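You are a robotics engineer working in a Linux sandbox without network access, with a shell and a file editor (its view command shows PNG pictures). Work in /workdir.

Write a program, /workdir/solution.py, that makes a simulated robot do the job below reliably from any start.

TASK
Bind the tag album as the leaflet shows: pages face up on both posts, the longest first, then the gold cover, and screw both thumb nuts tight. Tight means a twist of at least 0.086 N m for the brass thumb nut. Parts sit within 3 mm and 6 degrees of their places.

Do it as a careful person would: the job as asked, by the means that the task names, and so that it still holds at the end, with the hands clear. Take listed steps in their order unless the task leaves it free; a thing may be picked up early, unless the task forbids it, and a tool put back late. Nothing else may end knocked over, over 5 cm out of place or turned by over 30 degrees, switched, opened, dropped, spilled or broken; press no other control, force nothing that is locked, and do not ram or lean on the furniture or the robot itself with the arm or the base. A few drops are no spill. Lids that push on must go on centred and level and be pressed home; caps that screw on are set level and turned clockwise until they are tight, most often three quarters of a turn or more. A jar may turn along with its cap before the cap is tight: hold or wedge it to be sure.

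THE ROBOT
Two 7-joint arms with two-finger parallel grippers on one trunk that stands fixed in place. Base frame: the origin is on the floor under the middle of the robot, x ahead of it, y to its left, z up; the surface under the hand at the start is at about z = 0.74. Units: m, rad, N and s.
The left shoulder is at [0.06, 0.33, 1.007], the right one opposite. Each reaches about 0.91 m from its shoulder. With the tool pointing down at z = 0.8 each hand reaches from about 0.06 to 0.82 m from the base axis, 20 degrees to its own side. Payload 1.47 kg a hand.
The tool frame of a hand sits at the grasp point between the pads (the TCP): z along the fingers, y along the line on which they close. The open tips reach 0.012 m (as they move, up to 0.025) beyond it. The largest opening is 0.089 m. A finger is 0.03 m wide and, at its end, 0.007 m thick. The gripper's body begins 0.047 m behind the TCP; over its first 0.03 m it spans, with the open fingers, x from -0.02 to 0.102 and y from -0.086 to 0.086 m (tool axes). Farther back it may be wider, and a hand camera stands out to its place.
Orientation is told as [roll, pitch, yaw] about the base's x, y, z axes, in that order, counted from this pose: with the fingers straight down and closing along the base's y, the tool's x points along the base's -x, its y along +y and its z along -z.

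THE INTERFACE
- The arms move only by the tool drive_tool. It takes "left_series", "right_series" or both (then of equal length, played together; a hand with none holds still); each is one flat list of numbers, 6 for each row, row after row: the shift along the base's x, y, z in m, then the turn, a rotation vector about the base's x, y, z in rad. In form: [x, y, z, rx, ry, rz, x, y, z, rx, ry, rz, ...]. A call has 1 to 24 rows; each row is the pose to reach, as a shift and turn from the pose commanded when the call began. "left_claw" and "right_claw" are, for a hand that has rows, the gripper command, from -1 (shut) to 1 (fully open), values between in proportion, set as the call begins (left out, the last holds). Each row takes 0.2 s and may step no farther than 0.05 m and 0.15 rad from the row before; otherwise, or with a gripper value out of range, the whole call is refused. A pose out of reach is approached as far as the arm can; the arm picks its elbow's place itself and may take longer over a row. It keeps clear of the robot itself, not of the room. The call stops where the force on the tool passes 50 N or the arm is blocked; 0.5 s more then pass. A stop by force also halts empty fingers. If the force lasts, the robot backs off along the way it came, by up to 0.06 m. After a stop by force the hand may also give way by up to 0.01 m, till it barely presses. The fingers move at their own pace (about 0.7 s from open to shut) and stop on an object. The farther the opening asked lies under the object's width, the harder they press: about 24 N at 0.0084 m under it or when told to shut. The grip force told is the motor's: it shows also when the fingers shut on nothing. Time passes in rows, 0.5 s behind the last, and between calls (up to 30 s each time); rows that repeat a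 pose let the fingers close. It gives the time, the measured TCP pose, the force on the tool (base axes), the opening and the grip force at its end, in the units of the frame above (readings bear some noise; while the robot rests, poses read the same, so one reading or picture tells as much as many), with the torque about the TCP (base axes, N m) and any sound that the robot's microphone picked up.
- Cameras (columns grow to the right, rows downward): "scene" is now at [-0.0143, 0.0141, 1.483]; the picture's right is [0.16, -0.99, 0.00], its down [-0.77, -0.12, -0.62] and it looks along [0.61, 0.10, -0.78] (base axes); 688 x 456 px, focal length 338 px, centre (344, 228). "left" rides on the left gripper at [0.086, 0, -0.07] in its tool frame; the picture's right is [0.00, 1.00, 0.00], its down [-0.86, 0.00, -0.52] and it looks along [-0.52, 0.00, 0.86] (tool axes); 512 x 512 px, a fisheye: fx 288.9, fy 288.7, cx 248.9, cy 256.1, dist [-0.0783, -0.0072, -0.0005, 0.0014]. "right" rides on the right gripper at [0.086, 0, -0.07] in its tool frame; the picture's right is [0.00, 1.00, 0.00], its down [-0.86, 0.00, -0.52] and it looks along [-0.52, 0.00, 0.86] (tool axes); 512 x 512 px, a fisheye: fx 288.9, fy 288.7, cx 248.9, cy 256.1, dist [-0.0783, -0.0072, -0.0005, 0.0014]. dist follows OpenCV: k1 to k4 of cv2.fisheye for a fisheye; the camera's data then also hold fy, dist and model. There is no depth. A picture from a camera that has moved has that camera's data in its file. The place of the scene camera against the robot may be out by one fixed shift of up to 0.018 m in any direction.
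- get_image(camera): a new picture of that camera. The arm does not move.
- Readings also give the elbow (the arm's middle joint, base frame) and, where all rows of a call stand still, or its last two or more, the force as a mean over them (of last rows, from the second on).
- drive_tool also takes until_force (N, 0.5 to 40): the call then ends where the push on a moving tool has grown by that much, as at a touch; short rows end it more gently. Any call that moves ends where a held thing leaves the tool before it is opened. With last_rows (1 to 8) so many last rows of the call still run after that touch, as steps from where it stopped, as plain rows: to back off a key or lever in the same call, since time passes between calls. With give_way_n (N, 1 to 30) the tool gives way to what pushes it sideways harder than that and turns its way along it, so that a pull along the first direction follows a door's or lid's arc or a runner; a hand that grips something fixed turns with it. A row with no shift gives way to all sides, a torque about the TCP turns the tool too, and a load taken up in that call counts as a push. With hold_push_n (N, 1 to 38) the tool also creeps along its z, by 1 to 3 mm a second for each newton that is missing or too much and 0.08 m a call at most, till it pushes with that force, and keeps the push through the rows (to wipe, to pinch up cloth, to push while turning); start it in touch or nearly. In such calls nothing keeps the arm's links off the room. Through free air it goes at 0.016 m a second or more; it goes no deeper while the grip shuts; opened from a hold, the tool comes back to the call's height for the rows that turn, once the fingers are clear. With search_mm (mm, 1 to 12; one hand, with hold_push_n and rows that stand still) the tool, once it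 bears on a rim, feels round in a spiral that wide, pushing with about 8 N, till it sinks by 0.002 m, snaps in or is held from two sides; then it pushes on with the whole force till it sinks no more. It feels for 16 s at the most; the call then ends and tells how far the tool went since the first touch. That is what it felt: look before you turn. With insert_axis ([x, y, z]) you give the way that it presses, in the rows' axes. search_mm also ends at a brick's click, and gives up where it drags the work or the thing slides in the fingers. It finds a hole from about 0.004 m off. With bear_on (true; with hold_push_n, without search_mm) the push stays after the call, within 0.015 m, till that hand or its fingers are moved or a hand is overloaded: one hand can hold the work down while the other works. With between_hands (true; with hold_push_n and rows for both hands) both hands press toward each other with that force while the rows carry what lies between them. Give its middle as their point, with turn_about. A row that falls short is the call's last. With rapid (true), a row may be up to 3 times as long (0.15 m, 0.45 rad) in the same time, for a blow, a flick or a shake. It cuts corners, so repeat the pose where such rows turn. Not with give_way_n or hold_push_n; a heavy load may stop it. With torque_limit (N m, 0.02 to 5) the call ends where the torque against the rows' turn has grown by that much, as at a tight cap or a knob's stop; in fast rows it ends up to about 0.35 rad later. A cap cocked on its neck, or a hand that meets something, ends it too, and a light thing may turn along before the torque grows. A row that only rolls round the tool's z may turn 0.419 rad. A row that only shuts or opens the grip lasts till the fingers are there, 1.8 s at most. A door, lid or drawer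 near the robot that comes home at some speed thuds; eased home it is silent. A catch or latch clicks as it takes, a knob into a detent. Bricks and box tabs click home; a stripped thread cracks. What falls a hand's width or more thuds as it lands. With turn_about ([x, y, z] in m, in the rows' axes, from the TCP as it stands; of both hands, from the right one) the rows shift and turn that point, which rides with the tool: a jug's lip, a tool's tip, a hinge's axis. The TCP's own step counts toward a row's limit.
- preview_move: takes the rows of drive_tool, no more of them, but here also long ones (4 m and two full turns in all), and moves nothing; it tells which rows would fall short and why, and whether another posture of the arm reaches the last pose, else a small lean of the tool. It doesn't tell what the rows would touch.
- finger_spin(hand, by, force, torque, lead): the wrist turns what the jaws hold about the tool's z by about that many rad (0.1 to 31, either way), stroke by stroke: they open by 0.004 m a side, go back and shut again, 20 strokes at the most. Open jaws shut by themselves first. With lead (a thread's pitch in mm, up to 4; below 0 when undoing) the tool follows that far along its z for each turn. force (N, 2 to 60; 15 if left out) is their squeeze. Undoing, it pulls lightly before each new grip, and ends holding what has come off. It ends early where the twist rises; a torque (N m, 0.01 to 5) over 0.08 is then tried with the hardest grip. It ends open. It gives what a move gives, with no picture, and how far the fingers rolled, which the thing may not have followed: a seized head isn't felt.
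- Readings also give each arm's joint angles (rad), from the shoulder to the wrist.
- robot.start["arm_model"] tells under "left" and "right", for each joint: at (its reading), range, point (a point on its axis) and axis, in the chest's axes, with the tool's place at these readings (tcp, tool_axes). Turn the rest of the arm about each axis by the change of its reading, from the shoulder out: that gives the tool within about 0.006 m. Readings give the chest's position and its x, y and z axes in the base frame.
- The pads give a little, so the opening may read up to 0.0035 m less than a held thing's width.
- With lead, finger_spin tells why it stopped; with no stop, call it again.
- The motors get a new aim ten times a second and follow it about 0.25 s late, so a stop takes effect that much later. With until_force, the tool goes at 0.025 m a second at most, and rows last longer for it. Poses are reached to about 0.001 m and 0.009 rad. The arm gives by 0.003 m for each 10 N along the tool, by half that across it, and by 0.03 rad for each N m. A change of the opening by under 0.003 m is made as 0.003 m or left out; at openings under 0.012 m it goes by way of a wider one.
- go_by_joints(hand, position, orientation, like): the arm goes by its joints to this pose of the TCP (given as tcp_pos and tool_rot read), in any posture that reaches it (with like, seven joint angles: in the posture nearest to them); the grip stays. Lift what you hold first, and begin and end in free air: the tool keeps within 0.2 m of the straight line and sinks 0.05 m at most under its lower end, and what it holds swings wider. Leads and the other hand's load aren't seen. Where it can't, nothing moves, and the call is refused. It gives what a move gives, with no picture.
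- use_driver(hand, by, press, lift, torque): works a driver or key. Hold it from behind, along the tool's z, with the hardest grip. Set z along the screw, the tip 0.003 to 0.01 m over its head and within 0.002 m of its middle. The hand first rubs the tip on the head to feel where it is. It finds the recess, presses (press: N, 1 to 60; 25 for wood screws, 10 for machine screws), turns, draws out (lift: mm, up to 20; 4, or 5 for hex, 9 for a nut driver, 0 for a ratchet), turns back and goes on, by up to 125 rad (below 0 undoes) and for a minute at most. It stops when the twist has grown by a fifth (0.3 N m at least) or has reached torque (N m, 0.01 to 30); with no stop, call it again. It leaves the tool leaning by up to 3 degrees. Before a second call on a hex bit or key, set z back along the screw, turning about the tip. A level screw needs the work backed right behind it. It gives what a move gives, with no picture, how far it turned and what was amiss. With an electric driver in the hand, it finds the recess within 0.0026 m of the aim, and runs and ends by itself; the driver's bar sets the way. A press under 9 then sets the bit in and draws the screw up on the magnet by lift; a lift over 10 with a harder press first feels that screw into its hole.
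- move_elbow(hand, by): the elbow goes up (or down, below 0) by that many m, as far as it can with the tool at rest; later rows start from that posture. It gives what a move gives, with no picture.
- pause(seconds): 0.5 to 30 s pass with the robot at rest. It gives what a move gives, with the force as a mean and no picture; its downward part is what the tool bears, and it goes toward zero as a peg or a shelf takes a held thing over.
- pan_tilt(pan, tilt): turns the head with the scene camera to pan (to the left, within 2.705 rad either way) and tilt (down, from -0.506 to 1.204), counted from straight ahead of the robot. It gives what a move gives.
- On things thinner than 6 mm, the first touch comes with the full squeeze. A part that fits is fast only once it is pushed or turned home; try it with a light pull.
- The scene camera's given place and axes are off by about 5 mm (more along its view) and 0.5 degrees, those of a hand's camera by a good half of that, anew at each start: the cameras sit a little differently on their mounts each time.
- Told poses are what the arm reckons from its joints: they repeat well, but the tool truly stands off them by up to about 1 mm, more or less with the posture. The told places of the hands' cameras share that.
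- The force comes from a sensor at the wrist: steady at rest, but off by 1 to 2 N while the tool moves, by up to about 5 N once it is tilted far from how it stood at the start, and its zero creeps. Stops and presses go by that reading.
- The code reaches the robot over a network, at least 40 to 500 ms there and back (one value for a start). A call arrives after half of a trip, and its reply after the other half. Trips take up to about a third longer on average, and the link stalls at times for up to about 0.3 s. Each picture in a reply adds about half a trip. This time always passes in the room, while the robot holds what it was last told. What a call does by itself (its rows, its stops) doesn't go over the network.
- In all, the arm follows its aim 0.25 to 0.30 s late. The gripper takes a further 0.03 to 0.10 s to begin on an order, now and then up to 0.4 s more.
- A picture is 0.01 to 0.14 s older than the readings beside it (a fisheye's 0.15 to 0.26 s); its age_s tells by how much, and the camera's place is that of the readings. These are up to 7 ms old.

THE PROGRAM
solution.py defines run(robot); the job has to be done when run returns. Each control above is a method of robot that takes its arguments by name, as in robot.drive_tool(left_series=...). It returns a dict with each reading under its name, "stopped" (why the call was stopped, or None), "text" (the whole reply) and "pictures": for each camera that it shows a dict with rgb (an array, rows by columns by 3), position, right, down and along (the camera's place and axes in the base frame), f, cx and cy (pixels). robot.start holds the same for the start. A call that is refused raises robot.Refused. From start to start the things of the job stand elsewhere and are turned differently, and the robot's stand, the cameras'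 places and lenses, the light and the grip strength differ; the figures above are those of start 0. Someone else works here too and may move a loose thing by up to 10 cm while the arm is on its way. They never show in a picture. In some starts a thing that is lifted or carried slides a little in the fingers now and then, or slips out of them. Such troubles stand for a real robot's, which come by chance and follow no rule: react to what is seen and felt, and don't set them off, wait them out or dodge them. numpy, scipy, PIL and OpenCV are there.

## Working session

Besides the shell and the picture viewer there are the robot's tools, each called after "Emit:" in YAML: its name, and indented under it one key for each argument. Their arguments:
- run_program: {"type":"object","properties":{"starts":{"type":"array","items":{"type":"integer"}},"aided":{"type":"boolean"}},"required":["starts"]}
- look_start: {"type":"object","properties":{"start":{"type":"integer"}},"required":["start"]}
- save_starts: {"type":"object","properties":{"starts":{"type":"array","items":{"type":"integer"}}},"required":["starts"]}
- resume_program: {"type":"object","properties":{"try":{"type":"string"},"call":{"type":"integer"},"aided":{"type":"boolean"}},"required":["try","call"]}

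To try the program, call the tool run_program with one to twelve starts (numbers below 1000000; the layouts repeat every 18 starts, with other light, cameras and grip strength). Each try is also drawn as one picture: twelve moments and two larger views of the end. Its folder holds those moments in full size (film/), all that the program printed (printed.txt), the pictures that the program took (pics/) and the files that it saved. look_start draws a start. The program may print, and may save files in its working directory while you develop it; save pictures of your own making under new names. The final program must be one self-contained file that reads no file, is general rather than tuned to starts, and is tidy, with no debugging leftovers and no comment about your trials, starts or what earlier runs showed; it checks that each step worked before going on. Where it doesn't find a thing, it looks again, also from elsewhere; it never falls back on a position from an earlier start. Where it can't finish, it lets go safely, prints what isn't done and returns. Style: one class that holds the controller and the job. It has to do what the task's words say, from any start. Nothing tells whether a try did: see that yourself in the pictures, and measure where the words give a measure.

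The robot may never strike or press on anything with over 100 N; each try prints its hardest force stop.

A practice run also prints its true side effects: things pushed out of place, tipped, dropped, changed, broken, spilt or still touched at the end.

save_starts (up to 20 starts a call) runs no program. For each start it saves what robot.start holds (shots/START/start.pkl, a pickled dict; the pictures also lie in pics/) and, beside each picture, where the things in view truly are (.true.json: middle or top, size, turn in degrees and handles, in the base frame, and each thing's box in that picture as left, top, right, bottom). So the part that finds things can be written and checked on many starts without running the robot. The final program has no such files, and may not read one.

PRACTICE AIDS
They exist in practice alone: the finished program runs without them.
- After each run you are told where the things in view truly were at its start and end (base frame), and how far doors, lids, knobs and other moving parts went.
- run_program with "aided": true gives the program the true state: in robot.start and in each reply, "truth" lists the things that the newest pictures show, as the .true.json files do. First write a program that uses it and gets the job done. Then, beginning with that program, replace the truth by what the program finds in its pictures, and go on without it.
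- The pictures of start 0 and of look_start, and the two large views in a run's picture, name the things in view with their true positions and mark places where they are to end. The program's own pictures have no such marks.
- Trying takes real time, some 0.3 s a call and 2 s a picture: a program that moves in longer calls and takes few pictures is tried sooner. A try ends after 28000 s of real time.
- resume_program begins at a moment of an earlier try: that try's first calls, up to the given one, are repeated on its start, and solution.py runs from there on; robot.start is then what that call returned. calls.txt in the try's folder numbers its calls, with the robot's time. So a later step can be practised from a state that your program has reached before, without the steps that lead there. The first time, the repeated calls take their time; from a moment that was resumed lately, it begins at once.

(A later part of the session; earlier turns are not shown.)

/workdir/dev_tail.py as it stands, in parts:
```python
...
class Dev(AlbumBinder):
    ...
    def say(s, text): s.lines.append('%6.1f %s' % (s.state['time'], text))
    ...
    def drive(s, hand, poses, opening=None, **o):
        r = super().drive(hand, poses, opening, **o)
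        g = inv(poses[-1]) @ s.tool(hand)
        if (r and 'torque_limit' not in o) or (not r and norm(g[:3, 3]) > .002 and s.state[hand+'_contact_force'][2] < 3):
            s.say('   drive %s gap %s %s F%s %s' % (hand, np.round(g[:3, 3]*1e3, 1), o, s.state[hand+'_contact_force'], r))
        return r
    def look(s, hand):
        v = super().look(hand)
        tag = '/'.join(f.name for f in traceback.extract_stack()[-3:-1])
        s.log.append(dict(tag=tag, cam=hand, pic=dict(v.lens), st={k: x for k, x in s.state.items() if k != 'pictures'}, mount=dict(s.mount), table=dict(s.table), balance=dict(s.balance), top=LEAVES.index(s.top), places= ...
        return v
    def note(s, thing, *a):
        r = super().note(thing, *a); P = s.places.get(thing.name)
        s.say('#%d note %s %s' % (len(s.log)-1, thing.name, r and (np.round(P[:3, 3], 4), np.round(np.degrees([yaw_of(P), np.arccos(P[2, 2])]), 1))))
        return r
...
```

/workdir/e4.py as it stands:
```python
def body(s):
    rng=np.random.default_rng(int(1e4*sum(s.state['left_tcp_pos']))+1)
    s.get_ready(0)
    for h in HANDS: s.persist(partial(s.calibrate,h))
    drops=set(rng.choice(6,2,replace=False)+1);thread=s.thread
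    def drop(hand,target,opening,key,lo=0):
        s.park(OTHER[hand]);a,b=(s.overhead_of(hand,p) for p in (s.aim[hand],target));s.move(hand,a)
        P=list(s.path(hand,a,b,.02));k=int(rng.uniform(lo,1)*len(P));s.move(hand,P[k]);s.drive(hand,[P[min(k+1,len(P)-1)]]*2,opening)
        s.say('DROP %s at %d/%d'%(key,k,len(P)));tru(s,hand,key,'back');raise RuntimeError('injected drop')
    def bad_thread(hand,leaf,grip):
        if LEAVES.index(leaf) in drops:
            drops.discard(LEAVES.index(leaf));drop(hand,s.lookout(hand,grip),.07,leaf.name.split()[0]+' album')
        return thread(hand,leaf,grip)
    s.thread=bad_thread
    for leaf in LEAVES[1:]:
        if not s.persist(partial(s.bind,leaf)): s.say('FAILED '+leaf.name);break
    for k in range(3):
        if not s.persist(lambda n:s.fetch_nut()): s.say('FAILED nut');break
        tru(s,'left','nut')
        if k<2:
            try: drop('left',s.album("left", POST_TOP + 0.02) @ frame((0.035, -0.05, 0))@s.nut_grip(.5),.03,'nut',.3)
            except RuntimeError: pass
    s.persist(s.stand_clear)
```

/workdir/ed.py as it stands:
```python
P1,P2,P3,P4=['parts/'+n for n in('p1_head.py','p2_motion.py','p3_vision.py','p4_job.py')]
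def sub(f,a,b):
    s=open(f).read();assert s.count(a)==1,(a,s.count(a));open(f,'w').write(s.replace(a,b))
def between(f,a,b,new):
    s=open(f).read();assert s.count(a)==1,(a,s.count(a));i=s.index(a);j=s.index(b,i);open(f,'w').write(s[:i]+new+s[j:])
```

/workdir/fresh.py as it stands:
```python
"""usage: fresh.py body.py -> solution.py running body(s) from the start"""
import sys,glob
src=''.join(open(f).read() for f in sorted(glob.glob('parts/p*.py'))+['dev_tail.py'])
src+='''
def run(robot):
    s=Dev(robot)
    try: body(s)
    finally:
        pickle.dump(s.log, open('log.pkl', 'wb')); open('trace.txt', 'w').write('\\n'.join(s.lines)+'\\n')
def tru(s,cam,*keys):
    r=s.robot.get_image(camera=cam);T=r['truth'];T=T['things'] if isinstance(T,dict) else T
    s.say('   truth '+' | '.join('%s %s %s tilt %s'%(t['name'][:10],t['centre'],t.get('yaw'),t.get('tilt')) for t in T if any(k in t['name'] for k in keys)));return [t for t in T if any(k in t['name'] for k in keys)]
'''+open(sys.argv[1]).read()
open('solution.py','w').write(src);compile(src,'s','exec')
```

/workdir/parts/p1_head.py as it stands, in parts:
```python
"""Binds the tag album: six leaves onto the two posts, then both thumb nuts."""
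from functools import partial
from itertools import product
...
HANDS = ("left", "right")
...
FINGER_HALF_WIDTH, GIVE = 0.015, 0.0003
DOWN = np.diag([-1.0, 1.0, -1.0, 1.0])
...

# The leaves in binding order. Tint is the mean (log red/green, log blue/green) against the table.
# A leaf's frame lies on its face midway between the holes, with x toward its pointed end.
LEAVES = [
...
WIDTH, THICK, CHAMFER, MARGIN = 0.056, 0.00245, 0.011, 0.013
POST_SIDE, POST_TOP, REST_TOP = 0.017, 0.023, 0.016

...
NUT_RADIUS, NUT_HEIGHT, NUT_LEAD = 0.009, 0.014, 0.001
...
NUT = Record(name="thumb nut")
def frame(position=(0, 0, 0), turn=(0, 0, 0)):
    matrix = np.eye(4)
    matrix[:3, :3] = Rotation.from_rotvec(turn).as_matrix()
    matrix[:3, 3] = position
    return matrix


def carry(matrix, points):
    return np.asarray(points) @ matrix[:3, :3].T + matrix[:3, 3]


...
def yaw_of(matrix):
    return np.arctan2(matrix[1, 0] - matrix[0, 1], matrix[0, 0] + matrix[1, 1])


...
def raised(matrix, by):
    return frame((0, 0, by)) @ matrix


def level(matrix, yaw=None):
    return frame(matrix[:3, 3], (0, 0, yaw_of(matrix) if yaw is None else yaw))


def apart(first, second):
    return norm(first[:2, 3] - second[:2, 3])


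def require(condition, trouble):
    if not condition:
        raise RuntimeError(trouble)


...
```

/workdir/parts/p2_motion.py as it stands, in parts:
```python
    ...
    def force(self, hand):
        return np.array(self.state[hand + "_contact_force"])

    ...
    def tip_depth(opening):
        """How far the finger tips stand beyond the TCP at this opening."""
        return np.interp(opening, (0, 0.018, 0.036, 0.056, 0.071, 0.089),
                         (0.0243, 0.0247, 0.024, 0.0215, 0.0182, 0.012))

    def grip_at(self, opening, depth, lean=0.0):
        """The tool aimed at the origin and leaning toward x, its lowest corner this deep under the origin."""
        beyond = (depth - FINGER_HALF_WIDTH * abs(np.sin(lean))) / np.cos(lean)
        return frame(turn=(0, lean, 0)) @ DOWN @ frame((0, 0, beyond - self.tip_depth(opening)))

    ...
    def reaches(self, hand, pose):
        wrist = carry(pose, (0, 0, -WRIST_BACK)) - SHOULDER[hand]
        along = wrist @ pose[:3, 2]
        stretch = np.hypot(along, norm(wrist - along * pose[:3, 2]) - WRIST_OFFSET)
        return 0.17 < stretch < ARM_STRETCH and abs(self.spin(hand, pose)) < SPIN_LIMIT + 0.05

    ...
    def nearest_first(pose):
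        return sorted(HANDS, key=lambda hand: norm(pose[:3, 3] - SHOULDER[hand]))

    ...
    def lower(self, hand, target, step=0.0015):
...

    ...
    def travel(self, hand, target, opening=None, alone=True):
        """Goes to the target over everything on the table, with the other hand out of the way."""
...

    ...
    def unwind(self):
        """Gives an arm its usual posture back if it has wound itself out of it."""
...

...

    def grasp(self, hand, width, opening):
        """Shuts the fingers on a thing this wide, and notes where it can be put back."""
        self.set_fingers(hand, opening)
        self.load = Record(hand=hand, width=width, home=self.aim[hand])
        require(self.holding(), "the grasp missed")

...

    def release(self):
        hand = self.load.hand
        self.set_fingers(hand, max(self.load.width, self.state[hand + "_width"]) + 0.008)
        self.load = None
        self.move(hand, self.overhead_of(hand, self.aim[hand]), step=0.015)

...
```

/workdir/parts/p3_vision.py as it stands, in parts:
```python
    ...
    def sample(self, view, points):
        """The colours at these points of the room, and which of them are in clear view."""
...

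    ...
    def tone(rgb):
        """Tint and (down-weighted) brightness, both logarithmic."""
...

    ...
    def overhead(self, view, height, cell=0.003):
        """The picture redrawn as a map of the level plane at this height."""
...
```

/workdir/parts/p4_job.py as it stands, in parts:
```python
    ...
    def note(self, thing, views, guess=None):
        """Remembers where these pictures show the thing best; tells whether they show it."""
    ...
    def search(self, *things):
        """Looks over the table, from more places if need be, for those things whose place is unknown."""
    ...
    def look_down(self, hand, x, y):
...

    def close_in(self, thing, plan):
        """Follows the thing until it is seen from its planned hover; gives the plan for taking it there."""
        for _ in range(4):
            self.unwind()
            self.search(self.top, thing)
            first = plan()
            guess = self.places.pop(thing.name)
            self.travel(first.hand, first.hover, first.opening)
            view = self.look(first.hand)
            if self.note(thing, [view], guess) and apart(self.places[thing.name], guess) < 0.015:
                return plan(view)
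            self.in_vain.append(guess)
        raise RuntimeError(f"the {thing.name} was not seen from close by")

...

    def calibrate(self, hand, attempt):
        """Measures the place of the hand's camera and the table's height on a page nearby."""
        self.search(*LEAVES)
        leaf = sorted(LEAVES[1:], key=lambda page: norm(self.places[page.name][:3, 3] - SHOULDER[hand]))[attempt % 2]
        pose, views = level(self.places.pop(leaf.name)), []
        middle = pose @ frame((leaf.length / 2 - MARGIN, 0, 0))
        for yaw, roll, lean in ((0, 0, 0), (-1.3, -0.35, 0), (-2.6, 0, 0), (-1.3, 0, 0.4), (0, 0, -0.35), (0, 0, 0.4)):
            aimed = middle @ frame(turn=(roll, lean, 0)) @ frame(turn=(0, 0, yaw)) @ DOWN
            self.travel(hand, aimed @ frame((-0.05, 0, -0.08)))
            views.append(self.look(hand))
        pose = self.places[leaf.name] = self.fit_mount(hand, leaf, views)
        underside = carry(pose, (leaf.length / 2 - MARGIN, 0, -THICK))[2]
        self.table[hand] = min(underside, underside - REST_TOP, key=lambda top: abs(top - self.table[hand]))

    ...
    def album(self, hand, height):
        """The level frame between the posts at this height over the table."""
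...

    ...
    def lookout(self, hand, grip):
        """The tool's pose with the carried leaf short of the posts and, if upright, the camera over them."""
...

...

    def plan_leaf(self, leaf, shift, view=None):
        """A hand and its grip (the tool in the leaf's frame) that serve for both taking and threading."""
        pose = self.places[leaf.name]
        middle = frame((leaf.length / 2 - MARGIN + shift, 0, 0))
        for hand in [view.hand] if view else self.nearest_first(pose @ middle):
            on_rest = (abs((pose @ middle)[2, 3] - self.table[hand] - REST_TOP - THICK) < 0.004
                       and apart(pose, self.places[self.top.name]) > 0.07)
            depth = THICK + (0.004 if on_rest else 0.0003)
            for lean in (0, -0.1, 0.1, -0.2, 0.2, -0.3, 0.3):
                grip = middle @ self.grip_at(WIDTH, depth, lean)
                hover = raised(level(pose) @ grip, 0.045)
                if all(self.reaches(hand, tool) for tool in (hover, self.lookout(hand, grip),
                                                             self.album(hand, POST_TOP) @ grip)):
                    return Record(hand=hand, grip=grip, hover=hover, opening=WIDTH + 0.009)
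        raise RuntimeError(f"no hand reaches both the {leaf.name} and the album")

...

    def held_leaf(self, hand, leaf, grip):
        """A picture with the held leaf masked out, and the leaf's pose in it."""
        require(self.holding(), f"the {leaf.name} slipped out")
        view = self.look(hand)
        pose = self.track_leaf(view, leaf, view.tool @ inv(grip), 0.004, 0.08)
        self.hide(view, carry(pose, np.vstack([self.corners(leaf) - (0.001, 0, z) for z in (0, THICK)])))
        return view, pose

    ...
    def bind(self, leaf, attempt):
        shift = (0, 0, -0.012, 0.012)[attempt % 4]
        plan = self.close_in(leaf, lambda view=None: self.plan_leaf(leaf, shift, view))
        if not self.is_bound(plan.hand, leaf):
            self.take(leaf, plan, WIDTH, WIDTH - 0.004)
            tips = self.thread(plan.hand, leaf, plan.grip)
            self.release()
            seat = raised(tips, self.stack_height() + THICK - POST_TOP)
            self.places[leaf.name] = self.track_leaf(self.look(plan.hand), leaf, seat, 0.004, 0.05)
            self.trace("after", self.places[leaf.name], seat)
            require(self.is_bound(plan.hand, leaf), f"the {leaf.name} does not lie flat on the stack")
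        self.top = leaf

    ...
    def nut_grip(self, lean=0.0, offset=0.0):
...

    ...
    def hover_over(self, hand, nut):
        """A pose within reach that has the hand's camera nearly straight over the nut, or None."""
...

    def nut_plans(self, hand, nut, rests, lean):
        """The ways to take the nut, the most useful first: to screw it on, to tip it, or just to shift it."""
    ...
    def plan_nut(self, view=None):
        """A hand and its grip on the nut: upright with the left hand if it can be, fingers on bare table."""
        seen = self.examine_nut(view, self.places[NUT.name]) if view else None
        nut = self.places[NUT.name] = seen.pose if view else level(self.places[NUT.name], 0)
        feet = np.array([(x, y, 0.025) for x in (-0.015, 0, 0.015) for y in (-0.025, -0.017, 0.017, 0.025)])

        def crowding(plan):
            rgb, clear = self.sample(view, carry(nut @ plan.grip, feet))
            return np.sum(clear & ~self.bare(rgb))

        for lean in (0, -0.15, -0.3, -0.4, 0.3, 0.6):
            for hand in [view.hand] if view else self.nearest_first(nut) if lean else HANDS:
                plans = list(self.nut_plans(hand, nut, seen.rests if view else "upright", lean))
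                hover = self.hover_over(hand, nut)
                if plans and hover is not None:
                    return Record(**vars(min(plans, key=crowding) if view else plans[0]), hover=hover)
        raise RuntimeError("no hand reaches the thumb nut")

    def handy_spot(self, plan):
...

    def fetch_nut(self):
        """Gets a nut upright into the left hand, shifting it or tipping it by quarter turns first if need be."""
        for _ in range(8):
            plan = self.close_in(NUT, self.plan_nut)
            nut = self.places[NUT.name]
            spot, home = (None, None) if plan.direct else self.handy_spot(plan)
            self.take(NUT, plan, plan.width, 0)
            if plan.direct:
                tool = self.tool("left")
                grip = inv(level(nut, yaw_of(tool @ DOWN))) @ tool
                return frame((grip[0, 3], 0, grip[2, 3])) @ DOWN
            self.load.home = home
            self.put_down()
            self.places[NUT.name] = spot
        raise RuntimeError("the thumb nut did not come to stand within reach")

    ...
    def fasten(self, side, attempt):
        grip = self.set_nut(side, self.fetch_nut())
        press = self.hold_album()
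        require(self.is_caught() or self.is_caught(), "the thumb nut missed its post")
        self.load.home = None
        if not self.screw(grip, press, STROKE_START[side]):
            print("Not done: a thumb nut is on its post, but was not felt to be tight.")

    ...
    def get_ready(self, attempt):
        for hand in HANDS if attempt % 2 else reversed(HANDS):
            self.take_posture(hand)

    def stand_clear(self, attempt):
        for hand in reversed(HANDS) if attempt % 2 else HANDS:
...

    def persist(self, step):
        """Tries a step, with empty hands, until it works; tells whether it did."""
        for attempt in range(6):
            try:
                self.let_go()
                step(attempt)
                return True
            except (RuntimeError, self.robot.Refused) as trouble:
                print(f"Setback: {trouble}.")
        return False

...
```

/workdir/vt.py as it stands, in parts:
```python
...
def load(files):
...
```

Emit:
resume_program:
  try: "016_start6"
  call: 194
  aided: true

```text
start 6: the program ran to its end; ended at 408 s after 55 calls; force stops 0; side effects: none; picture: runs/019_start6/film.png
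truly, at the start (base frame, m): album back middle [0.621, -0.135, 0.751], turned -93.0 degrees; red album page middle [0.558, -0.318, 0.757], turned -93.0 degrees; green album page middle [0.716, 0.0, 0.757], turned -97.0 degrees; white album page middle [0.545, 0.02, 0.757], turned -97.0 degrees; blue album page middle [0.73, -0.328, 0.757], turned -93.0 degrees; pink album page middle [0.631, 0.01, 0.757], turned -97.0 degrees; gold album cover middle [0.644, -0.323, 0.757], turned -93.0 degrees; brass thumb nut middle [0.709, -0.131, 0.747], turned -128.0 degrees; brass thumb nut middle [0.51, -0.206, 0.747], turned -148.0 degrees; white joy topper middle [0.555, -0.49, 0.765], turned -90.0 degrees; rainbow trimmings board middle [0.64, -0.49, 0.751], turned -90.0 degrees; page rest middle [0.644, -0.323, 0.748], turned -93.0 degrees; thick rainbow tag middle [0.705, -0.457, 0.763], turned -90.0 degrees; berry sprig middle [0.685, -0.53, 0.765], turned -90.0 degrees; page rest middle [0.631, 0.01, 0.748], turned -97.0 degrees; fir sprig middle [0.74, -0.529, 0.765], turned -90.0 degrees
truly, at the end (base frame, m): album back middle [0.627, -0.134, 0.751], turned -94.0 degrees; red album page middle [0.627, -0.129, 0.744], turned -93.0 degrees; green album page middle [0.628, -0.123, 0.746], turned -93.0 degrees; white album page middle [0.628, -0.117, 0.749], turned -93.0 degrees; blue album page middle [0.629, -0.112, 0.751], turned -94.0 degrees; pink album page middle [0.629, -0.124, 0.754], turned -95.0 degrees; gold album cover middle [0.644, -0.323, 0.757], turned -93.0 degrees; brass thumb nut middle [0.709, -0.131, 0.747], turned -128.0 degrees; brass thumb nut middle [0.51, -0.206, 0.747], turned -148.0 degrees; page rest middle [0.631, 0.01, 0.748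], turned -97.0 degrees; page rest middle [0.644, -0.323, 0.748], turned -93.0 degrees; album leaflet middle [0.899, -0.147, 0.873], turned -86.0 degrees; thick rainbow tag middle [0.705, -0.457, 0.763], turned -90.0 degrees; rainbow trimmings board middle [0.64, -0.49, 0.751], turned -90.0 degrees; white joy topper middle [0.555, -0.49, 0.765], turned -90.0 degrees
time: 351.1 ; left_tcp_pos: [0.3999, 0.3894, 0.9102] ; left_tool_rot: [0.0, 0.0, -1.569] ; left_contact_force: [-0.1, -0.2, 0.5] ; left_mean force: [-0.11, -0.22, 0.52] ; left_wrist_torque: [0.04, -0.01, 0.0] ; left_width: 0.078 ; left_grasp_force: 0.1 ; left_joint angles: [0.045, -0.36, -0.211, 2.564, -0.093, 0.93
time: 366.0 ; left_tcp_pos: [0.3999, 0.3894, 0.9102] ; left_tool_rot: [0.0, 0.0, -1.569] ; left_contact_force: [0.0, 0.0, 0.5] ; left_mean force: [-0.01, -0.15, 0.52] ; left_wrist_torque: [0.01, 0.0, 0.0] ; left_width: 0.078 ; left_grasp_force: 0.0 ; left_joint angles: [0.045, -0.36, -0.211, 2.564, -0.093, 0.932, 1
time: 381.3 ; left_tcp_pos: [0.3999, 0.3894, 0.9102] ; left_tool_rot: [0.0, 0.0, -1.569] ; left_contact_force: [0.0, -0.2, 0.4] ; left_mean force: [0.04, -0.26, 0.25] ; left_wrist_torque: [0.04, 0.0, 0.01] ; left_width: 0.078 ; left_grasp_force: 0.1 ; left_joint angles: [0.045, -0.36, -0.211, 2.564, -0.093, 0.932, 
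time: 393.4 ; left_tcp_pos: [0.3999, 0.3894, 0.9102] ; left_tool_rot: [0.0, 0.0, -1.569] ; left_contact_force: [0.3, -0.1, 0.2] ; left_mean force: [0.31, -0.21, 0.26] ; left_wrist_torque: [0.03, 0.04, 0.01] ; left_width: 0.078 ; left_grasp_force: 0.0 ; left_joint angles: [0.045, -0.36, -0.211, 2.564, -0.093, 0.932,
time: 402.9 ; left_tcp_pos: [0.3999, 0.3894, 0.9102] ; left_tool_rot: [0.0, 0.0, -1.569] ; left_contact_force: [0.3, -0.2, 0.1] ; left_mean force: [0.33, -0.19, 0.17] ; left_wrist_torque: [0.05, 0.03, 0.01] ; left_width: 0.078 ; left_grasp_force: 0.0 ; left_joint angles: [0.045, -0.36, -0.211, 2.564, -0.093, 0.932,
```

```bash
cd /workdir && grep -v "drive right" runs/019_start6/trace.txt | cut -c1-130
```

```text
 343.3 #0 note pink page (array([ 0.6221, -0.0887,  0.7541]), array([-94.9,   0.8]))
 348.2 d 0.0040 ask 0.0650 -> w 0.0640 g 0 F [0.5, 0.3, -0.1] gap [-0.1 -0.2  0.1]
 349.2 d 0.0040 ask 0.0610 -> w 0.0608 g 0 F [0.5, 0.4, -0.2] gap [-0.2 -0.2  0.1]
 350.1 d 0.0040 ask 0.0575 -> w 0.0580 g 0 F [0.5, 0.5, -0.1] gap [-0.2 -0.2  0.1]
 351.1 d 0.0040 ask 0.0543 -> w 0.0560 g 18 F [0.6, 0.3, 0.2] gap [ 0.3 -0.5  0.3]
 354.1    up w 0.0560 None
 354.1    truth blue album [0.622, -0.113, 0.751] -94.0 0 | pink album [0.62, -0.123, 0.758] -94.0 0
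 358.1 #1 note pink page (array([ 0.6212, -0.0885,  0.7539]), array([-94.8,   0.3]))
 362.9 d 0.0027 ask 0.0650 -> w 0.0653 g 0 F [0.4, 0.2, -0.1] gap [ 0.   0.3 -0.2]
 364.1 d 0.0027 ask 0.0610 -> w 0.0612 g 0 F [0.4, 0.2, -0.1] gap [ 0.   0.3 -0.2]
 365.0 d 0.0027 ask 0.0575 -> w 0.0572 g 0 F [0.4, 0.3, 0.0] gap [ 0.   0.2 -0.2]
 366.0 d 0.0027 ask 0.0543 -> w 0.0560 g 18 F [0.4, 0.2, -0.1] gap [ 0.1  0.2 -0.2]
 368.9    up w 0.0560 None
 368.9    truth blue album [0.621, -0.113, 0.751] -94.0 0 | pink album [0.619, -0.123, 0.759] -94.0 0
 373.6 #2 note pink page (array([ 0.6212, -0.0881,  0.7543]), array([-94.9,   0.7]))
 378.2 d 0.0027 ask 0.0650 -> w 0.0653 g 0 F [0.5, 0.4, -0.1] gap [0.  0.3 0.8]
 379.4 d 0.0027 ask 0.0580 -> w 0.0580 g 0 F [0.4, 0.2, -0.1] gap [-0.3  0.4 -0.3]
 381.3 d 0.0027 ask 0.0520 -> w 0.0520 g 0 F [-0.1, 0.1, 2.8] gap [1.  0.4 1.7]
 384.4 #3 note pink page (array([ 0.6292, -0.0886,  0.7544]), array([-95.,   1.]))
 390.8 d 0.0020 ask 0.0650 -> w 0.0647 g 0 F [0.5, 0.2, 0.0] gap [ 0.4 -0.7  0.1]
 391.9 d 0.0020 ask 0.0580 -> w 0.0580 g 0 F [0.5, 0.3, -0.1] gap [ 0.3 -0.7 -0. ]
 393.4 d 0.0020 ask 0.0520 -> w 0.0524 g 0 F [1.3, 0.3, 2.2] gap [ 0.6 -0.3  1.3]
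 396.6 #4 note pink page (array([ 0.6309, -0.0889,  0.7546]), array([-95.4,   1.6]))
 401.8 d 0.0065 ask 0.0650 -> w 0.0657 g 0 F [0.5, 0.4, -0.1] gap [-0.1  0.3  0.7]
 402.9 d 0.0065 ask 0.0520 -> w 0.0560 g 18 F [-0.5, 0.5, 2.8] gap [-0.   1.2  2.3]
 405.9    up w 0.0560 None
 405.9    truth blue album [0.629, -0.113, 0.751] -94.0 0 | pink album [0.628, -0.124, 0.757] -95.0 0
```

```bash
cd /workdir
python3 - <<'E'
from ed import *
between(P2,'''    def grasp(''','''    def release(''','''    def grasp(self, hand, width, openings):
        """Shuts the fingers in these steps on a thing this wide, and notes where it can be put back."""
        self.load = Record(hand=hand, width=width, home=self.aim[hand])
        for opening in openings:
            self.set_fingers(hand, opening)
            if opening < width and self.holding():
                return
        raise RuntimeError("the grasp missed")

    def holding(self):
        width, squeeze = (self.state[self.load.hand + name] for name in ("_width", "_grasp_force"))
        return abs(width - self.load.width) < 0.0028 and squeeze > 8

''')
sub(P2,'''                self.take_posture(hand)

    def set_fingers''','''                with suppress(self.robot.Refused):
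                    self.take_posture(hand)

    def set_fingers''')
sub(P1,'from functools','from contextlib import suppress\nfrom functools')
sub(P1,'''POST_SIDE, POST_TOP''','''# Fingers that shut in one go ride up over a leaf's edges.
LEAF_OPENINGS = WIDTH + np.array([0.0048, 0.0015, -0.0018, -0.005])
POST_SIDE, POST_TOP''')
between(P4,'''    def close_in(''','''    def calibrate(''','''    def close_in(self, thing, planner, may_drag):
        """Follows the thing until it is seen from its planned hover; gives the plan for taking it there."""
        for _ in range(5):
            self.unwind()
            self.search(self.top, thing)
            plan = planner()
            guess = self.places.pop(thing.name)
            self.travel(plan.hand, plan.hover, plan.opening)
            view = self.look(plan.hand)
            if not self.note(thing, [view], guess) or apart(self.places[thing.name], guess) > 0.015:
                self.in_vain.append(guess)
                continue
            plan = planner(view)
            if not (may_drag and self.crowding(view, thing, plan)):
                return plan
            self.drag_free(view, carry(self.places[thing.name], plan.middle))
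            may_drag = False
        raise RuntimeError(f"the {thing.name} was not seen from close by")

    def bare(self, rgb):
        """Which of these colours are those of the bare table."""
        return (norm(self.tone(rgb)[..., :2], axis=-1) < 0.12) & (rgb[..., 1] > 35)

    def crowding(self, view, thing, plan):
        """How much of the ground under the open fingers is not bare table."""
        feet = [(x * FINGER_HALF_WIDTH, side * (plan.opening / 2 + y), self.tip_depth(plan.opening))
                for x, y, side in product((-1, 0, 1), (0.002, 0.01), (-1, 1))]
        rgb, clear = self.sample(view, carry(self.places[thing.name] @ plan.grip, feet))
        return np.sum(clear & ~self.bare(rgb))

    def drag_free(self, view, point):
        """Draws a thing away from its neighbours, with the shut fingers resting on this point of it."""
        hand, ground = view.hand, self.overhead(view, self.table[view.hand])
        around = (ground.points - point)[ground.clear & ~self.bare(ground.rgb)] * (1, 1, 0)
        away = -around[norm(around, axis=1) < 0.05].sum(axis=0)
        tool = frame(point, (0, 0, yaw_of(view.tool @ DOWN))) @ self.grip_at(0, 0.005)
        self.travel(hand, raised(tool, 0.025), 0)
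        if self.lower(hand, tool):
            shifts = np.linspace(0, 0.022 * away / max(norm(away), 1e-9), 10)
            self.drive(hand, [frame(shift) @ self.aim[hand] for shift in shifts], hold_push_n=3)
            self.aim[hand] = self.tool(hand)

''')
between(P4,'''    def plan_leaf(''','''    def held_leaf(''','''    def plan_leaf(self, leaf, view=None):
        """A hand and its grip (the tool in the leaf's frame) that serve for both taking and threading."""
        pose, middle = self.places[leaf.name], np.array([leaf.length / 2 - MARGIN, 0, 0])
        for hand in [view.hand] if view else self.nearest_first(pose @ frame(middle)):
            on_rest = (abs(carry(pose, middle)[2] - self.table[hand] - REST_TOP - THICK) < 0.004
                       and norm(pose[:2, 2]) < 0.1 and apart(pose, self.places[self.top.name]) > 0.07)
            depth, shifts = (0.004, [0]) if on_rest else (0.0008, [0, -0.012, 0.012, -0.024])
            plans = []
            for lean, shift in product((0, -0.1, 0.1, -0.2, 0.2, -0.3, 0.3), shifts):
                grip = frame(middle + (shift, 0, 0)) @ self.grip_at(WIDTH, THICK + depth, lean)
                hover = raised(level(pose @ frame(middle)) @ frame(-middle) @ grip, 0.045)
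                tools = hover, self.lookout(hand, grip), self.album(hand, POST_TOP) @ grip
                if all(self.reaches(hand, tool) for tool in tools):
                    plans.append(Record(hand=hand, grip=grip, hover=hover, middle=middle, lean=lean,
                                        width=WIDTH, opening=WIDTH + 0.009))
            if plans:
                return min(plans, key=lambda plan: (abs(plan.lean), view and self.crowding(view, leaf, plan)))
        raise RuntimeError(f"no hand reaches both the {leaf.name} and the album")

    def take(self, thing, plan, openings):
        target = self.places.pop(thing.name) @ plan.grip
        self.travel(plan.hand, raised(target, 0.016))
        self.lower(plan.hand, target, 0.003)
        require(self.tool(plan.hand)[2, 3] - target[2, 3] < 0.004, f"the fingers did not get down to the {thing.name}")
        self.grasp(plan.hand, plan.width, openings)

''')
sub(P4,'''        shift = (0, 0, -0.012, 0.012)[attempt % 4]
        plan = self.close_in(leaf, lambda view=None: self.plan_leaf(leaf, shift, view))
''','''        plan = self.close_in(leaf, partial(self.plan_leaf, leaf), attempt in DRAG_ATTEMPTS)
''')
sub(P4,'self.take(leaf, plan, WIDTH, WIDTH - 0.004)','self.take(leaf, plan, LEAF_OPENINGS)')
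sub(P4,'self.take(NUT, plan, plan.width, 0)','self.take(NUT, plan, [0])')
between(P4,'''        feet = np.array([(x, y, 0.025)''','''        raise RuntimeError("no hand reaches the thumb nut")''','''        for lean in (0, -0.15, -0.3, -0.4, 0.3, 0.6):
            for hand in [view.hand] if view else self.nearest_first(nut) if lean else HANDS:
                plans = list(self.nut_plans(hand, nut, seen.rests if view else "upright", lean))
                hover = self.hover_over(hand, nut)
                if plans and hover is not None:
                    plan = min(plans, key=partial(self.crowding, view, NUT)) if view else plans[0]
                    return Record(**vars(plan), hover=hover, middle=(0, 0, NUT_HEIGHT))
''')
sub(P4,'def fetch_nut(self):','def fetch_nut(self, may_drag):')
sub(P4,'''            plan = self.close_in(NUT, self.plan_nut)
''','''            plan = self.close_in(NUT, self.plan_nut, may_drag)
''')
sub(P4,'self.fetch_nut())','self.fetch_nut(attempt in DRAG_ATTEMPTS))')
sub(P4,'for attempt in range(6):','for attempt in range(ATTEMPTS):')
sub(P1,'''
# The leaves in binding''','''ATTEMPTS, DRAG_ATTEMPTS = 8, (2, 4, 6)

# The leaves in binding''')
sub('dev_tail.py','''    def persist(''','''    def drag_free(s, v, p):
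        a = s.tool(v.hand); super().drag_free(v, p); s.say('DRAG %s -> %s F%s' % (np.round(p, 3), np.round(s.tool(v.hand)[:3, 3], 3), s.force(v.hand)))
    def take_posture(s, h):
        q = s.state[h+'_joint angles']
        try: super().take_posture(h)
        except s.robot.Refused as e: s.say('POSTURE refused %s' % e); raise
        if s.state['time'] > 60: s.say('POSTURE %s %s -> %s' % (h, np.round(q, 1), np.round(s.state[h+'_joint angles'], 1)))
    def persist(''')
sub('dev_tail.py','np.arccos(P[2, 2])','np.arccos(min(1,P[2, 2]))')
sub('e4.py','lambda n:s.fetch_nut()','lambda n:s.fetch_nut(n+(k>0) in DRAG_ATTEMPTS)')
sub('e4.py','s.drive(hand,[P[min(k+1,len(P)-1)]]*2,opening)','s.drive(hand,[frame((P[min(k+1,len(P)-1)]-P[k])[:3,3])@s.aim[hand]]*2,opening)')
sub('e4.py','''    for k in range(3):
''','''    spot=s.spot_nuts;s.look_down('left',.55,.02);T=tru(s,'scene','nut') or tru(s,'left','nut')
    if len(T)==2:
        o=frame(T[rng.integers(2)]['centre']);s.spot_nuts=lambda v:[f for f in spot(v) if apart(f.pose,o)>.012]
    for k in range(4):
''')
sub('e4.py','if k<2:','if k<3:')
sub('e4.py',"@s.nut_grip(.5),.03,'nut',.3)","@frame((0,-.01,0))@s.nut_grip(.3),.03,'nut',.1)")
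sub('e4.py','rng.uniform(lo,1)','rng.uniform(lo,1)**1.5')
E
grep -n "travel(plan.hand, raised(target" parts/p4_job.py; python3 fresh.py e4.py
```

```text
134:        self.travel(plan.hand, raised(target, 0.016))
```

```bash
cd /workdir && grep -h -E " (took|slid|lowered|stroke|nut set|nut carried)" runs/01[1-6]*/trace.txt | grep -o -E "w0\.0[0-9]{2}[0-9] g[0-9]+" | sed -E 's/(w0\.0[0-9]{2})[0-9]/\1/' | sort | uniq -c | tr '\n' ';' | tr -s ' '
```

```text
 3 w0.017 g19; 81 w0.017 g20; 1 w0.017 g21; 4 w0.017 g22; 21 w0.017 g23; 22 w0.017 g24; 1 w0.017 g25; 9 w0.017 g26; 70 w0.017 g27; 675 w0.017 g28; 8 w0.017 g29; 1 w0.018 g19; 26 w0.018 g20; 1 w0.018 g21; 2 w0.018 g22; 29 w0.018 g23; 23 w0.018 g24; 1 w0.018 g26; 43 w0.018 g27; 243 w0.018 g28; 3 w0.018 g29; 1 w0.054 g9; 2 w0.055 g15; 13 w0.055 g16; 4 w0.055 g17; 69 w0.055 g18; 12 w0.055 g19; 1 w0.056 g15; 12 w0.056 g16; 12 w0.056 g17; 312 w0.056 g18; 138 w0.056 g19;
```

Emit:
run_program:
  starts: [0,1,3,5,6,11]
  aided: true

```text
start 0: the program ran to its end; ended at 845 s after 483 calls; force stops 0; side effects: none; picture: runs/020_start0/film.png
truly, at the start (base frame, m): album back middle [0.605, 0.097, 0.751], turned -59.0 degrees; red album page middle [0.541, -0.122, 0.757], turned -98.0 degrees; green album page middle [0.719, 0.261, 0.757], turned -88.0 degrees; white album page middle [0.547, 0.254, 0.757], turned -88.0 degrees; blue album page middle [0.712, -0.145, 0.757], turned -98.0 degrees; pink album page middle [0.633, 0.257, 0.757], turned -88.0 degrees; gold album cover middle [0.626, -0.133, 0.757], turned -98.0 degrees; brass thumb nut middle [0.39, 0.074, 0.747], turned 51.0 degrees; brass thumb nut middle [0.642, -0.026, 0.747], turned 168.0 degrees; page rest middle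 [0.633, 0.257, 0.748], turned -88.0 degrees; white joy topper middle [0.555, -0.29, 0.765], turned -90.0 degrees; page rest middle [0.626, -0.133, 0.748], turned -98.0 degrees; rainbow trimmings board middle [0.64, -0.29, 0.751], turned -90.0 degrees; silver jewel middle [0.63, -0.33, 0.765], turned -90.0 degrees; thick rainbow tag middle [0.705, -0.257, 0.763], turned -90.0 degrees; berry sprig middle [0.685, -0.33, 0.765], turned -90.0 degrees
truly, at the end (base frame, m): album back middle [0.605, 0.097, 0.751], turned -60.0 degrees; red album page middle [0.603, 0.101, 0.744], turned -59.0 degrees; green album page middle [0.6, 0.106, 0.746], turned -59.0 degrees; white album page middle [0.597, 0.11, 0.749], turned -59.0 degrees; blue album page middle [0.594, 0.115, 0.751], turned -60.0 degrees; pink album page middle [0.591, 0.12, 0.754], turned -59.0 degrees; gold album cover middle [0.635, -0.031, 0.752], turned -85.0 degrees; brass thumb nut middle [0.466, 0.129, 0.747], turned -14.0 degrees; white joy topper middle [0.555, -0.29, 0.765], turned -90.0 degrees; silver jewel middle [0.63, -0.33, 0.765], turned -90.0 degrees; page rest middle [0.633, 0.257, 0.748], turned -88.0 degrees; rainbow trimmings board middle [0.64, -0.29, 0.751], turned -90.0 degrees; berry sprig middle [0.685, -0.33, 0.765], turned -90.0 degrees; burgundy trimmings board middle [0.64, -0.66, 0.751], turned -90.0 degrees; sample card middle [0.735, -0.475, 0.745], turned -90.0 degrees; thick rainbow tag middle [0.705, -0.257, 0.763], turned -90.0 degrees
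Setback: injected drop.
Setback: injected drop.
Setback: the grasp missed.
Setback: the grasp missed.
Setback: the grasp missed.
Setback: the grasp missed.
Setback: the grasp missed.
Setback: the grasp missed.
Setback: the grasp missed.

start 1: the program ran to its end; ended at 824 s after 439 calls; force stops 0; side effects: none; picture: runs/020_start1/film.png
truly, at the start (base frame, m): album back middle [0.57, 0.098, 0.751], turned -95.0 degrees; red album page middle [0.507, -0.119, 0.757], turned -90.0 degrees; green album page middle [0.66, 0.279, 0.757], turned -90.0 degrees; white album page middle [0.488, 0.28, 0.757], turned -90.0 degrees; blue album page middle [0.679, -0.118, 0.757], turned -90.0 degrees; pink album page middle [0.574, 0.279, 0.757], turned -90.0 degrees; gold album cover middle [0.593, -0.119, 0.757], turned -90.0 degrees; brass thumb nut middle [0.479, 0.038, 0.747], turned -18.0 degrees; brass thumb nut middle [0.616, -0.195, 0.747], turned 153.0 degrees; page rest middle [0.574, 0.279, 0.748], turned -90.0 degrees; white joy topper middle [0.505, -0.29, 0.765], turned -90.0 degrees; silver jewel middle [0.58, -0.33, 0.765], turned -90.0 degrees; page rest middle [0.593, -0.119, 0.748], turned -90.0 degrees; rainbow trimmings board middle [0.59, -0.29, 0.751], turned -90.0 degrees; thick rainbow tag middle [0.655, -0.257, 0.763], turned -90.0 degrees; berry sprig middle [0.635, -0.329, 0.765], turned -90.0 degrees
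truly, at the end (base frame, m): album back middle [0.573, 0.136, 0.751], turned -99.0 degrees; red album page middle [0.573, 0.142, 0.744], turned -98.0 degrees; green album page middle [0.575, 0.147, 0.746], turned -98.0 degrees; white album page middle [0.575, 0.153, 0.749], turned -99.0 degrees; blue album page middle [0.577, 0.158, 0.751], turned -99.0 degrees; pink album page middle [0.577, 0.163, 0.754], turned -99.0 degrees; gold album cover middle [0.578, 0.169, 0.756], turned -98.0 degrees; brass thumb nut middle [0.479, 0.038, 0.747], turned -18.0 degrees; brass thumb nut middle [0.492, 0.169, 0.747], turned 83.0 degrees; white joy topper middle [0.505, -0.29, 0.765], turned -90.0 degrees; silver jewel middle [0.58, -0.33, 0.765], turned -90.0 degrees; page rest middle [0.57, 0.28, 0.748], turned -91.0 degrees; rainbow trimmings board middle [0.59, -0.29, 0.751], turned -90.0 degrees; berry sprig middle [0.635, -0.329, 0.765], turned -90.0 degrees; burgundy trimmings board middle [0.59, -0.66, 0.751], turned -90.0 degrees; sample card middle [0.685, -0.475, 0.745], turned -90.0 degrees
Setback: injected drop.
Setback: injected drop.
Setback: the left arm was stopped: stopped in row 16 (left hand): the arm was blocked (forearm on something outside); the commanded pose is now the measured one.

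start 3: the program ran to its end; ended at 718 s after 367 calls; force stops 0; side effects: none; picture: runs/020_start3/film.png
truly, at the start (base frame, m): album back middle [0.585, 0.019, 0.751], turned -102.0 degrees; red album page middle [0.55, -0.173, 0.757], turned -95.0 degrees; green album page middle [0.651, 0.189, 0.757], turned -82.0 degrees; white album page middle [0.481, 0.166, 0.757], turned -82.0 degrees; blue album page middle [0.721, -0.187, 0.757], turned -95.0 degrees; pink album page middle [0.566, 0.177, 0.757], turned -82.0 degrees; gold album cover middle [0.636, -0.18, 0.757], turned -95.0 degrees; brass thumb nut middle [0.667, 0.06, 0.747], turned 154.0 degrees; brass thumb nut middle [0.513, 0.029, 0.747], turned -119.0 degrees; white joy topper middle [0.555, -0.34, 0.765], turned -90.0 degrees; page rest middle [0.566, 0.177, 0.748], turned -82.0 degrees; page rest middle [0.636, -0.18, 0.748], turned -95.0 degrees; rainbow trimmings board middle [0.64, -0.34, 0.751], turned -90.0 degrees; thick rainbow tag middle [0.705, -0.307, 0.763], turned -90.0 degrees; berry sprig middle [0.685, -0.379, 0.765], turned -90.0 degrees
truly, at the end (base frame, m): album back middle [0.585, 0.019, 0.751], turned -102.0 degrees; red album page middle [0.586, 0.024, 0.744], turned -102.0 degrees; green album page middle [0.588, 0.029, 0.746], turned -102.0 degrees; white album page middle [0.589, 0.035, 0.749], turned -102.0 degrees; blue album page middle [0.591, 0.04, 0.751], turned -103.0 degrees; pink album page middle [0.591, 0.045, 0.754], turned -102.0 degrees; gold album cover middle [0.592, 0.051, 0.756], turned -103.0 degrees; brass thumb nut middle [0.667, 0.06, 0.747], turned 154.0 degrees; brass thumb nut middle [0.44, -0.026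, 0.747], turned 130.0 degrees; white joy topper middle [0.555, -0.34, 0.765], turned -90.0 degrees; silver jewel middle [0.63, -0.38, 0.765], turned -90.0 degrees; rainbow trimmings board middle [0.64, -0.34, 0.751], turned -90.0 degrees; page rest middle [0.566, 0.178, 0.748], turned -83.0 degrees; berry sprig middle [0.685, -0.379, 0.765], turned -90.0 degrees; thick rainbow tag middle [0.705, -0.307, 0.763], turned -90.0 degrees; fir sprig middle [0.74, -0.378, 0.765], turned -90.0 degrees
Setback: injected drop.
Setback: injected drop.
Setback: the grasp missed.

start 5: the program ran to its end; ended at 865 s after 510 calls; force stops 0; side effects: none; picture: runs/020_start5/film.png
truly, at the start (base frame, m): album back middle [0.61, 0.007, 0.751], turned -82.0 degrees; red album page middle [0.446, -0.172, 0.757], turned -91.0 degrees; green album page middle [0.704, 0.182, 0.757], turned -92.0 degrees; white album page middle [0.532, 0.188, 0.757], turned -92.0 degrees; blue album page middle [0.618, -0.176, 0.757], turned -91.0 degrees; pink album page middle [0.618, 0.185, 0.757], turned -92.0 degrees; gold album cover middle [0.532, -0.174, 0.757], turned -91.0 degrees; brass thumb nut middle [0.771, 0.042, 0.747], turned -113.0 degrees; brass thumb nut middle [0.505, 0.031, 0.747], turned -162.0 degrees; page rest middle [0.532, -0.174, 0.748], turned -91.0 degrees; white joy topper middle [0.555, -0.34, 0.765], turned -90.0 degrees; rainbow trimmings board middle [0.64, -0.34, 0.751], turned -90.0 degrees; thick rainbow tag middle [0.705, -0.307, 0.763], turned -90.0 degrees; berry sprig middle [0.685, -0.379, 0.765], turned -90.0 degrees; page rest middle [0.618, 0.185, 0.748], turned -92.0 degrees; fir sprig middle [0.74, -0.378, 0.765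], turned -90.0 degrees
truly, at the end (base frame, m): album back middle [0.612, 0.006, 0.751], turned -82.0 degrees; red album page middle [0.611, 0.012, 0.744], turned -82.0 degrees; green album page middle [0.611, 0.017, 0.746], turned -82.0 degrees; white album page middle [0.611, 0.023, 0.749], turned -82.0 degrees; blue album page middle [0.611, 0.028, 0.751], turned -81.0 degrees; pink album page middle [0.61, 0.033, 0.754], turned -81.0 degrees; gold album cover middle [0.609, 0.039, 0.756], turned -81.0 degrees; brass thumb nut middle [0.515, 0.04, 0.747], turned 166.0 degrees; brass thumb nut middle [0.471, 0.058, 0.747], turned -173.0 degrees; white joy topper middle [0.555, -0.34, 0.765], turned -90.0 degrees; silver jewel middle [0.63, -0.38, 0.765], turned -90.0 degrees; rainbow trimmings board middle [0.64, -0.34, 0.751], turned -90.0 degrees; berry sprig middle [0.685, -0.379, 0.765], turned -90.0 degrees; page rest middle [0.618, 0.186, 0.748], turned -92.0 degrees; thick rainbow tag middle [0.705, -0.307, 0.763], turned -90.0 degrees; fir sprig middle [0.74, -0.378, 0.765], turned -90.0 degrees
Setback: injected drop.
Setback: the grasp missed.
Setback: the grasp missed.
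Setback: the fingers did not get down to the blue page.
Setback: injected drop.
Setback: the fingers did not get down to the thumb nut.
Setback: the fingers did not get down to the thumb nut.
Setback: the fingers did not get down to the thumb nut.
Setback: the fingers did not get down to the thumb nut.
Setback: the fingers did not get down to the thumb nut.

start 6: the program ran to its end; ended at 921 s after 605 calls; force stops 0; side effects: none; picture: runs/020_start6/film.png
truly, at the start (base frame, m): album back middle [0.621, -0.135, 0.751], turned -93.0 degrees; red album page middle [0.558, -0.318, 0.757], turned -93.0 degrees; green album page middle [0.716, 0.0, 0.757], turned -97.0 degrees; white album page middle [0.545, 0.02, 0.757], turned -97.0 degrees; blue album page middle [0.73, -0.328, 0.757], turned -93.0 degrees; pink album page middle [0.631, 0.01, 0.757], turned -97.0 degrees; gold album cover middle [0.644, -0.323, 0.757], turned -93.0 degrees; brass thumb nut middle [0.709, -0.131, 0.747], turned -128.0 degrees; brass thumb nut middle [0.51, -0.206, 0.747], turned -148.0 degrees; white joy topper middle [0.555, -0.49, 0.765], turned -90.0 degrees; rainbow trimmings board middle [0.64, -0.49, 0.751], turned -90.0 degrees; page rest middle [0.644, -0.323, 0.748], turned -93.0 degrees; thick rainbow tag middle [0.705, -0.457, 0.763], turned -90.0 degrees; berry sprig middle [0.685, -0.53, 0.765], turned -90.0 degrees; page rest middle [0.631, 0.01, 0.748], turned -97.0 degrees; fir sprig middle [0.74, -0.529, 0.765], turned -90.0 degrees
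truly, at the end (base frame, m): album back middle [0.643, -0.136, 0.751], turned -97.0 degrees; red album page middle [0.644, -0.131, 0.744], turned -96.0 degrees; green album page middle [0.663, -0.126, 0.756], turned -96.0 degrees; white album page middle [0.545, 0.02, 0.757], turned -97.0 degrees; blue album page middle [0.73, -0.328, 0.757], turned -93.0 degrees; pink album page middle [0.631, 0.01, 0.757], turned -97.0 degrees; gold album cover middle [0.644, -0.323, 0.757], turned -93.0 degrees; brass thumb nut middle [0.709, -0.131, 0.747], turned -128.0 degrees; brass thumb nut middle [0.51, -0.206, 0.747], turned -148.0 degrees; white joy topper middle [0.555, -0.49, 0.765], turned -90.0 degrees; silver jewel middle [0.63, -0.53, 0.765], turned -90.0 degrees; rainbow trimmings board middle [0.64, -0.49, 0.751], turned -90.0 degrees; page rest middle [0.644, -0.323, 0.748], turned -93.0 degrees; berry sprig middle [0.685, -0.53, 0.765], turned -90.0 degrees; thick rainbow tag middle [0.705, -0.457, 0.763], turned -90.0 degrees; fir sprig middle [0.74, -0.529, 0.765], turned -90.0 degrees
truly, parts that move: light switch rocker turns from -7 (shut) to 7 (open) degrees: 7 at the start, 7 to 7 on the way, 7 at the end; door lever turns from 0 (shut) to 40 (open) degrees: -0 at the start, -0 to -0 on the way, -0 at the end
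Setback: injected drop.
Setback: the grasp missed.
Setback: the red page is not where it was expected.
Setback: not found: red page.
Setback: not found: red page.
Setback: not found: red page.
Setback: not found: red page.
Setback: not found: red page.
Setback: not found: red page.
Setback: not found: red page.
Setback: not found: red page.
Setback: not found: red page.
Setback: not found: red page.
Setback: not found: red page.
Setback: not found: red page.
Setback: not found: red page.

start 11: the program ran to its end; ended at 645 s after 369 calls; force stops 0; side effects: none; picture: runs/020_start11/film.png
truly, at the start (base frame, m): album back middle [0.602, 0.001, 0.751], turned -71.0 degrees; red album page middle [0.518, -0.178, 0.757], turned -92.0 degrees; green album page middle [0.732, 0.147, 0.757], turned -100.0 degrees; white album page middle [0.563, 0.178, 0.757], turned -100.0 degrees; blue album page middle [0.69, -0.183, 0.757], turned -92.0 degrees; pink album page middle [0.648, 0.162, 0.757], turned -100.0 degrees; gold album cover middle [0.604, -0.181, 0.757], turned -92.0 degrees; brass thumb nut middle [0.474, 0.054, 0.747], turned -32.0 degrees; brass thumb nut middle [0.831, 0.218, 0.747], turned -27.0 degrees; page rest middle [0.604, -0.181, 0.748], turned -92.0 degrees; white joy topper middle [0.555, -0.34, 0.765], turned -90.0 degrees; rainbow trimmings board middle [0.64, -0.34, 0.751], turned -90.0 degrees; page rest middle [0.648, 0.162, 0.748], turned -100.0 degrees; thick rainbow tag middle [0.705, -0.307, 0.763], turned -90.0 degrees; berry sprig middle [0.685, -0.379, 0.765], turned -90.0 degrees
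truly, at the end (base frame, m): album back middle [0.602, 0.001, 0.751], turned -72.0 degrees; red album page middle [0.6, 0.006, 0.744], turned -72.0 degrees; green album page middle [0.598, 0.012, 0.746], turned -72.0 degrees; white album page middle [0.597, 0.017, 0.749], turned -71.0 degrees; blue album page middle [0.596, 0.022, 0.751], turned -72.0 degrees; pink album page middle [0.593, 0.027, 0.754], turned -72.0 degrees; gold album cover middle [0.592, 0.032, 0.756], turned -71.0 degrees; brass thumb nut middle [0.525, 0.137, 0.747], turned -177.0 degrees; brass thumb nut middle [0.456, 0.151, 0.747], turned -133.0 degrees; white joy topper middle [0.555, -0.34, 0.765], turned -90.0 degrees; silver jewel middle [0.63, -0.38, 0.765], turned -90.0 degrees; rainbow trimmings board middle [0.64, -0.34, 0.751], turned -90.0 degrees; berry sprig middle [0.685, -0.379, 0.765], turned -90.0 degrees; thick rainbow tag middle [0.705, -0.307, 0.763], turned -90.0 degrees; page rest middle [0.604, -0.181, 0.748], turned -92.0 degrees; fir sprig middle [0.74, -0.378, 0.765], turned -90.0 degrees
Setback: injected drop.
Setback: injected drop.
```

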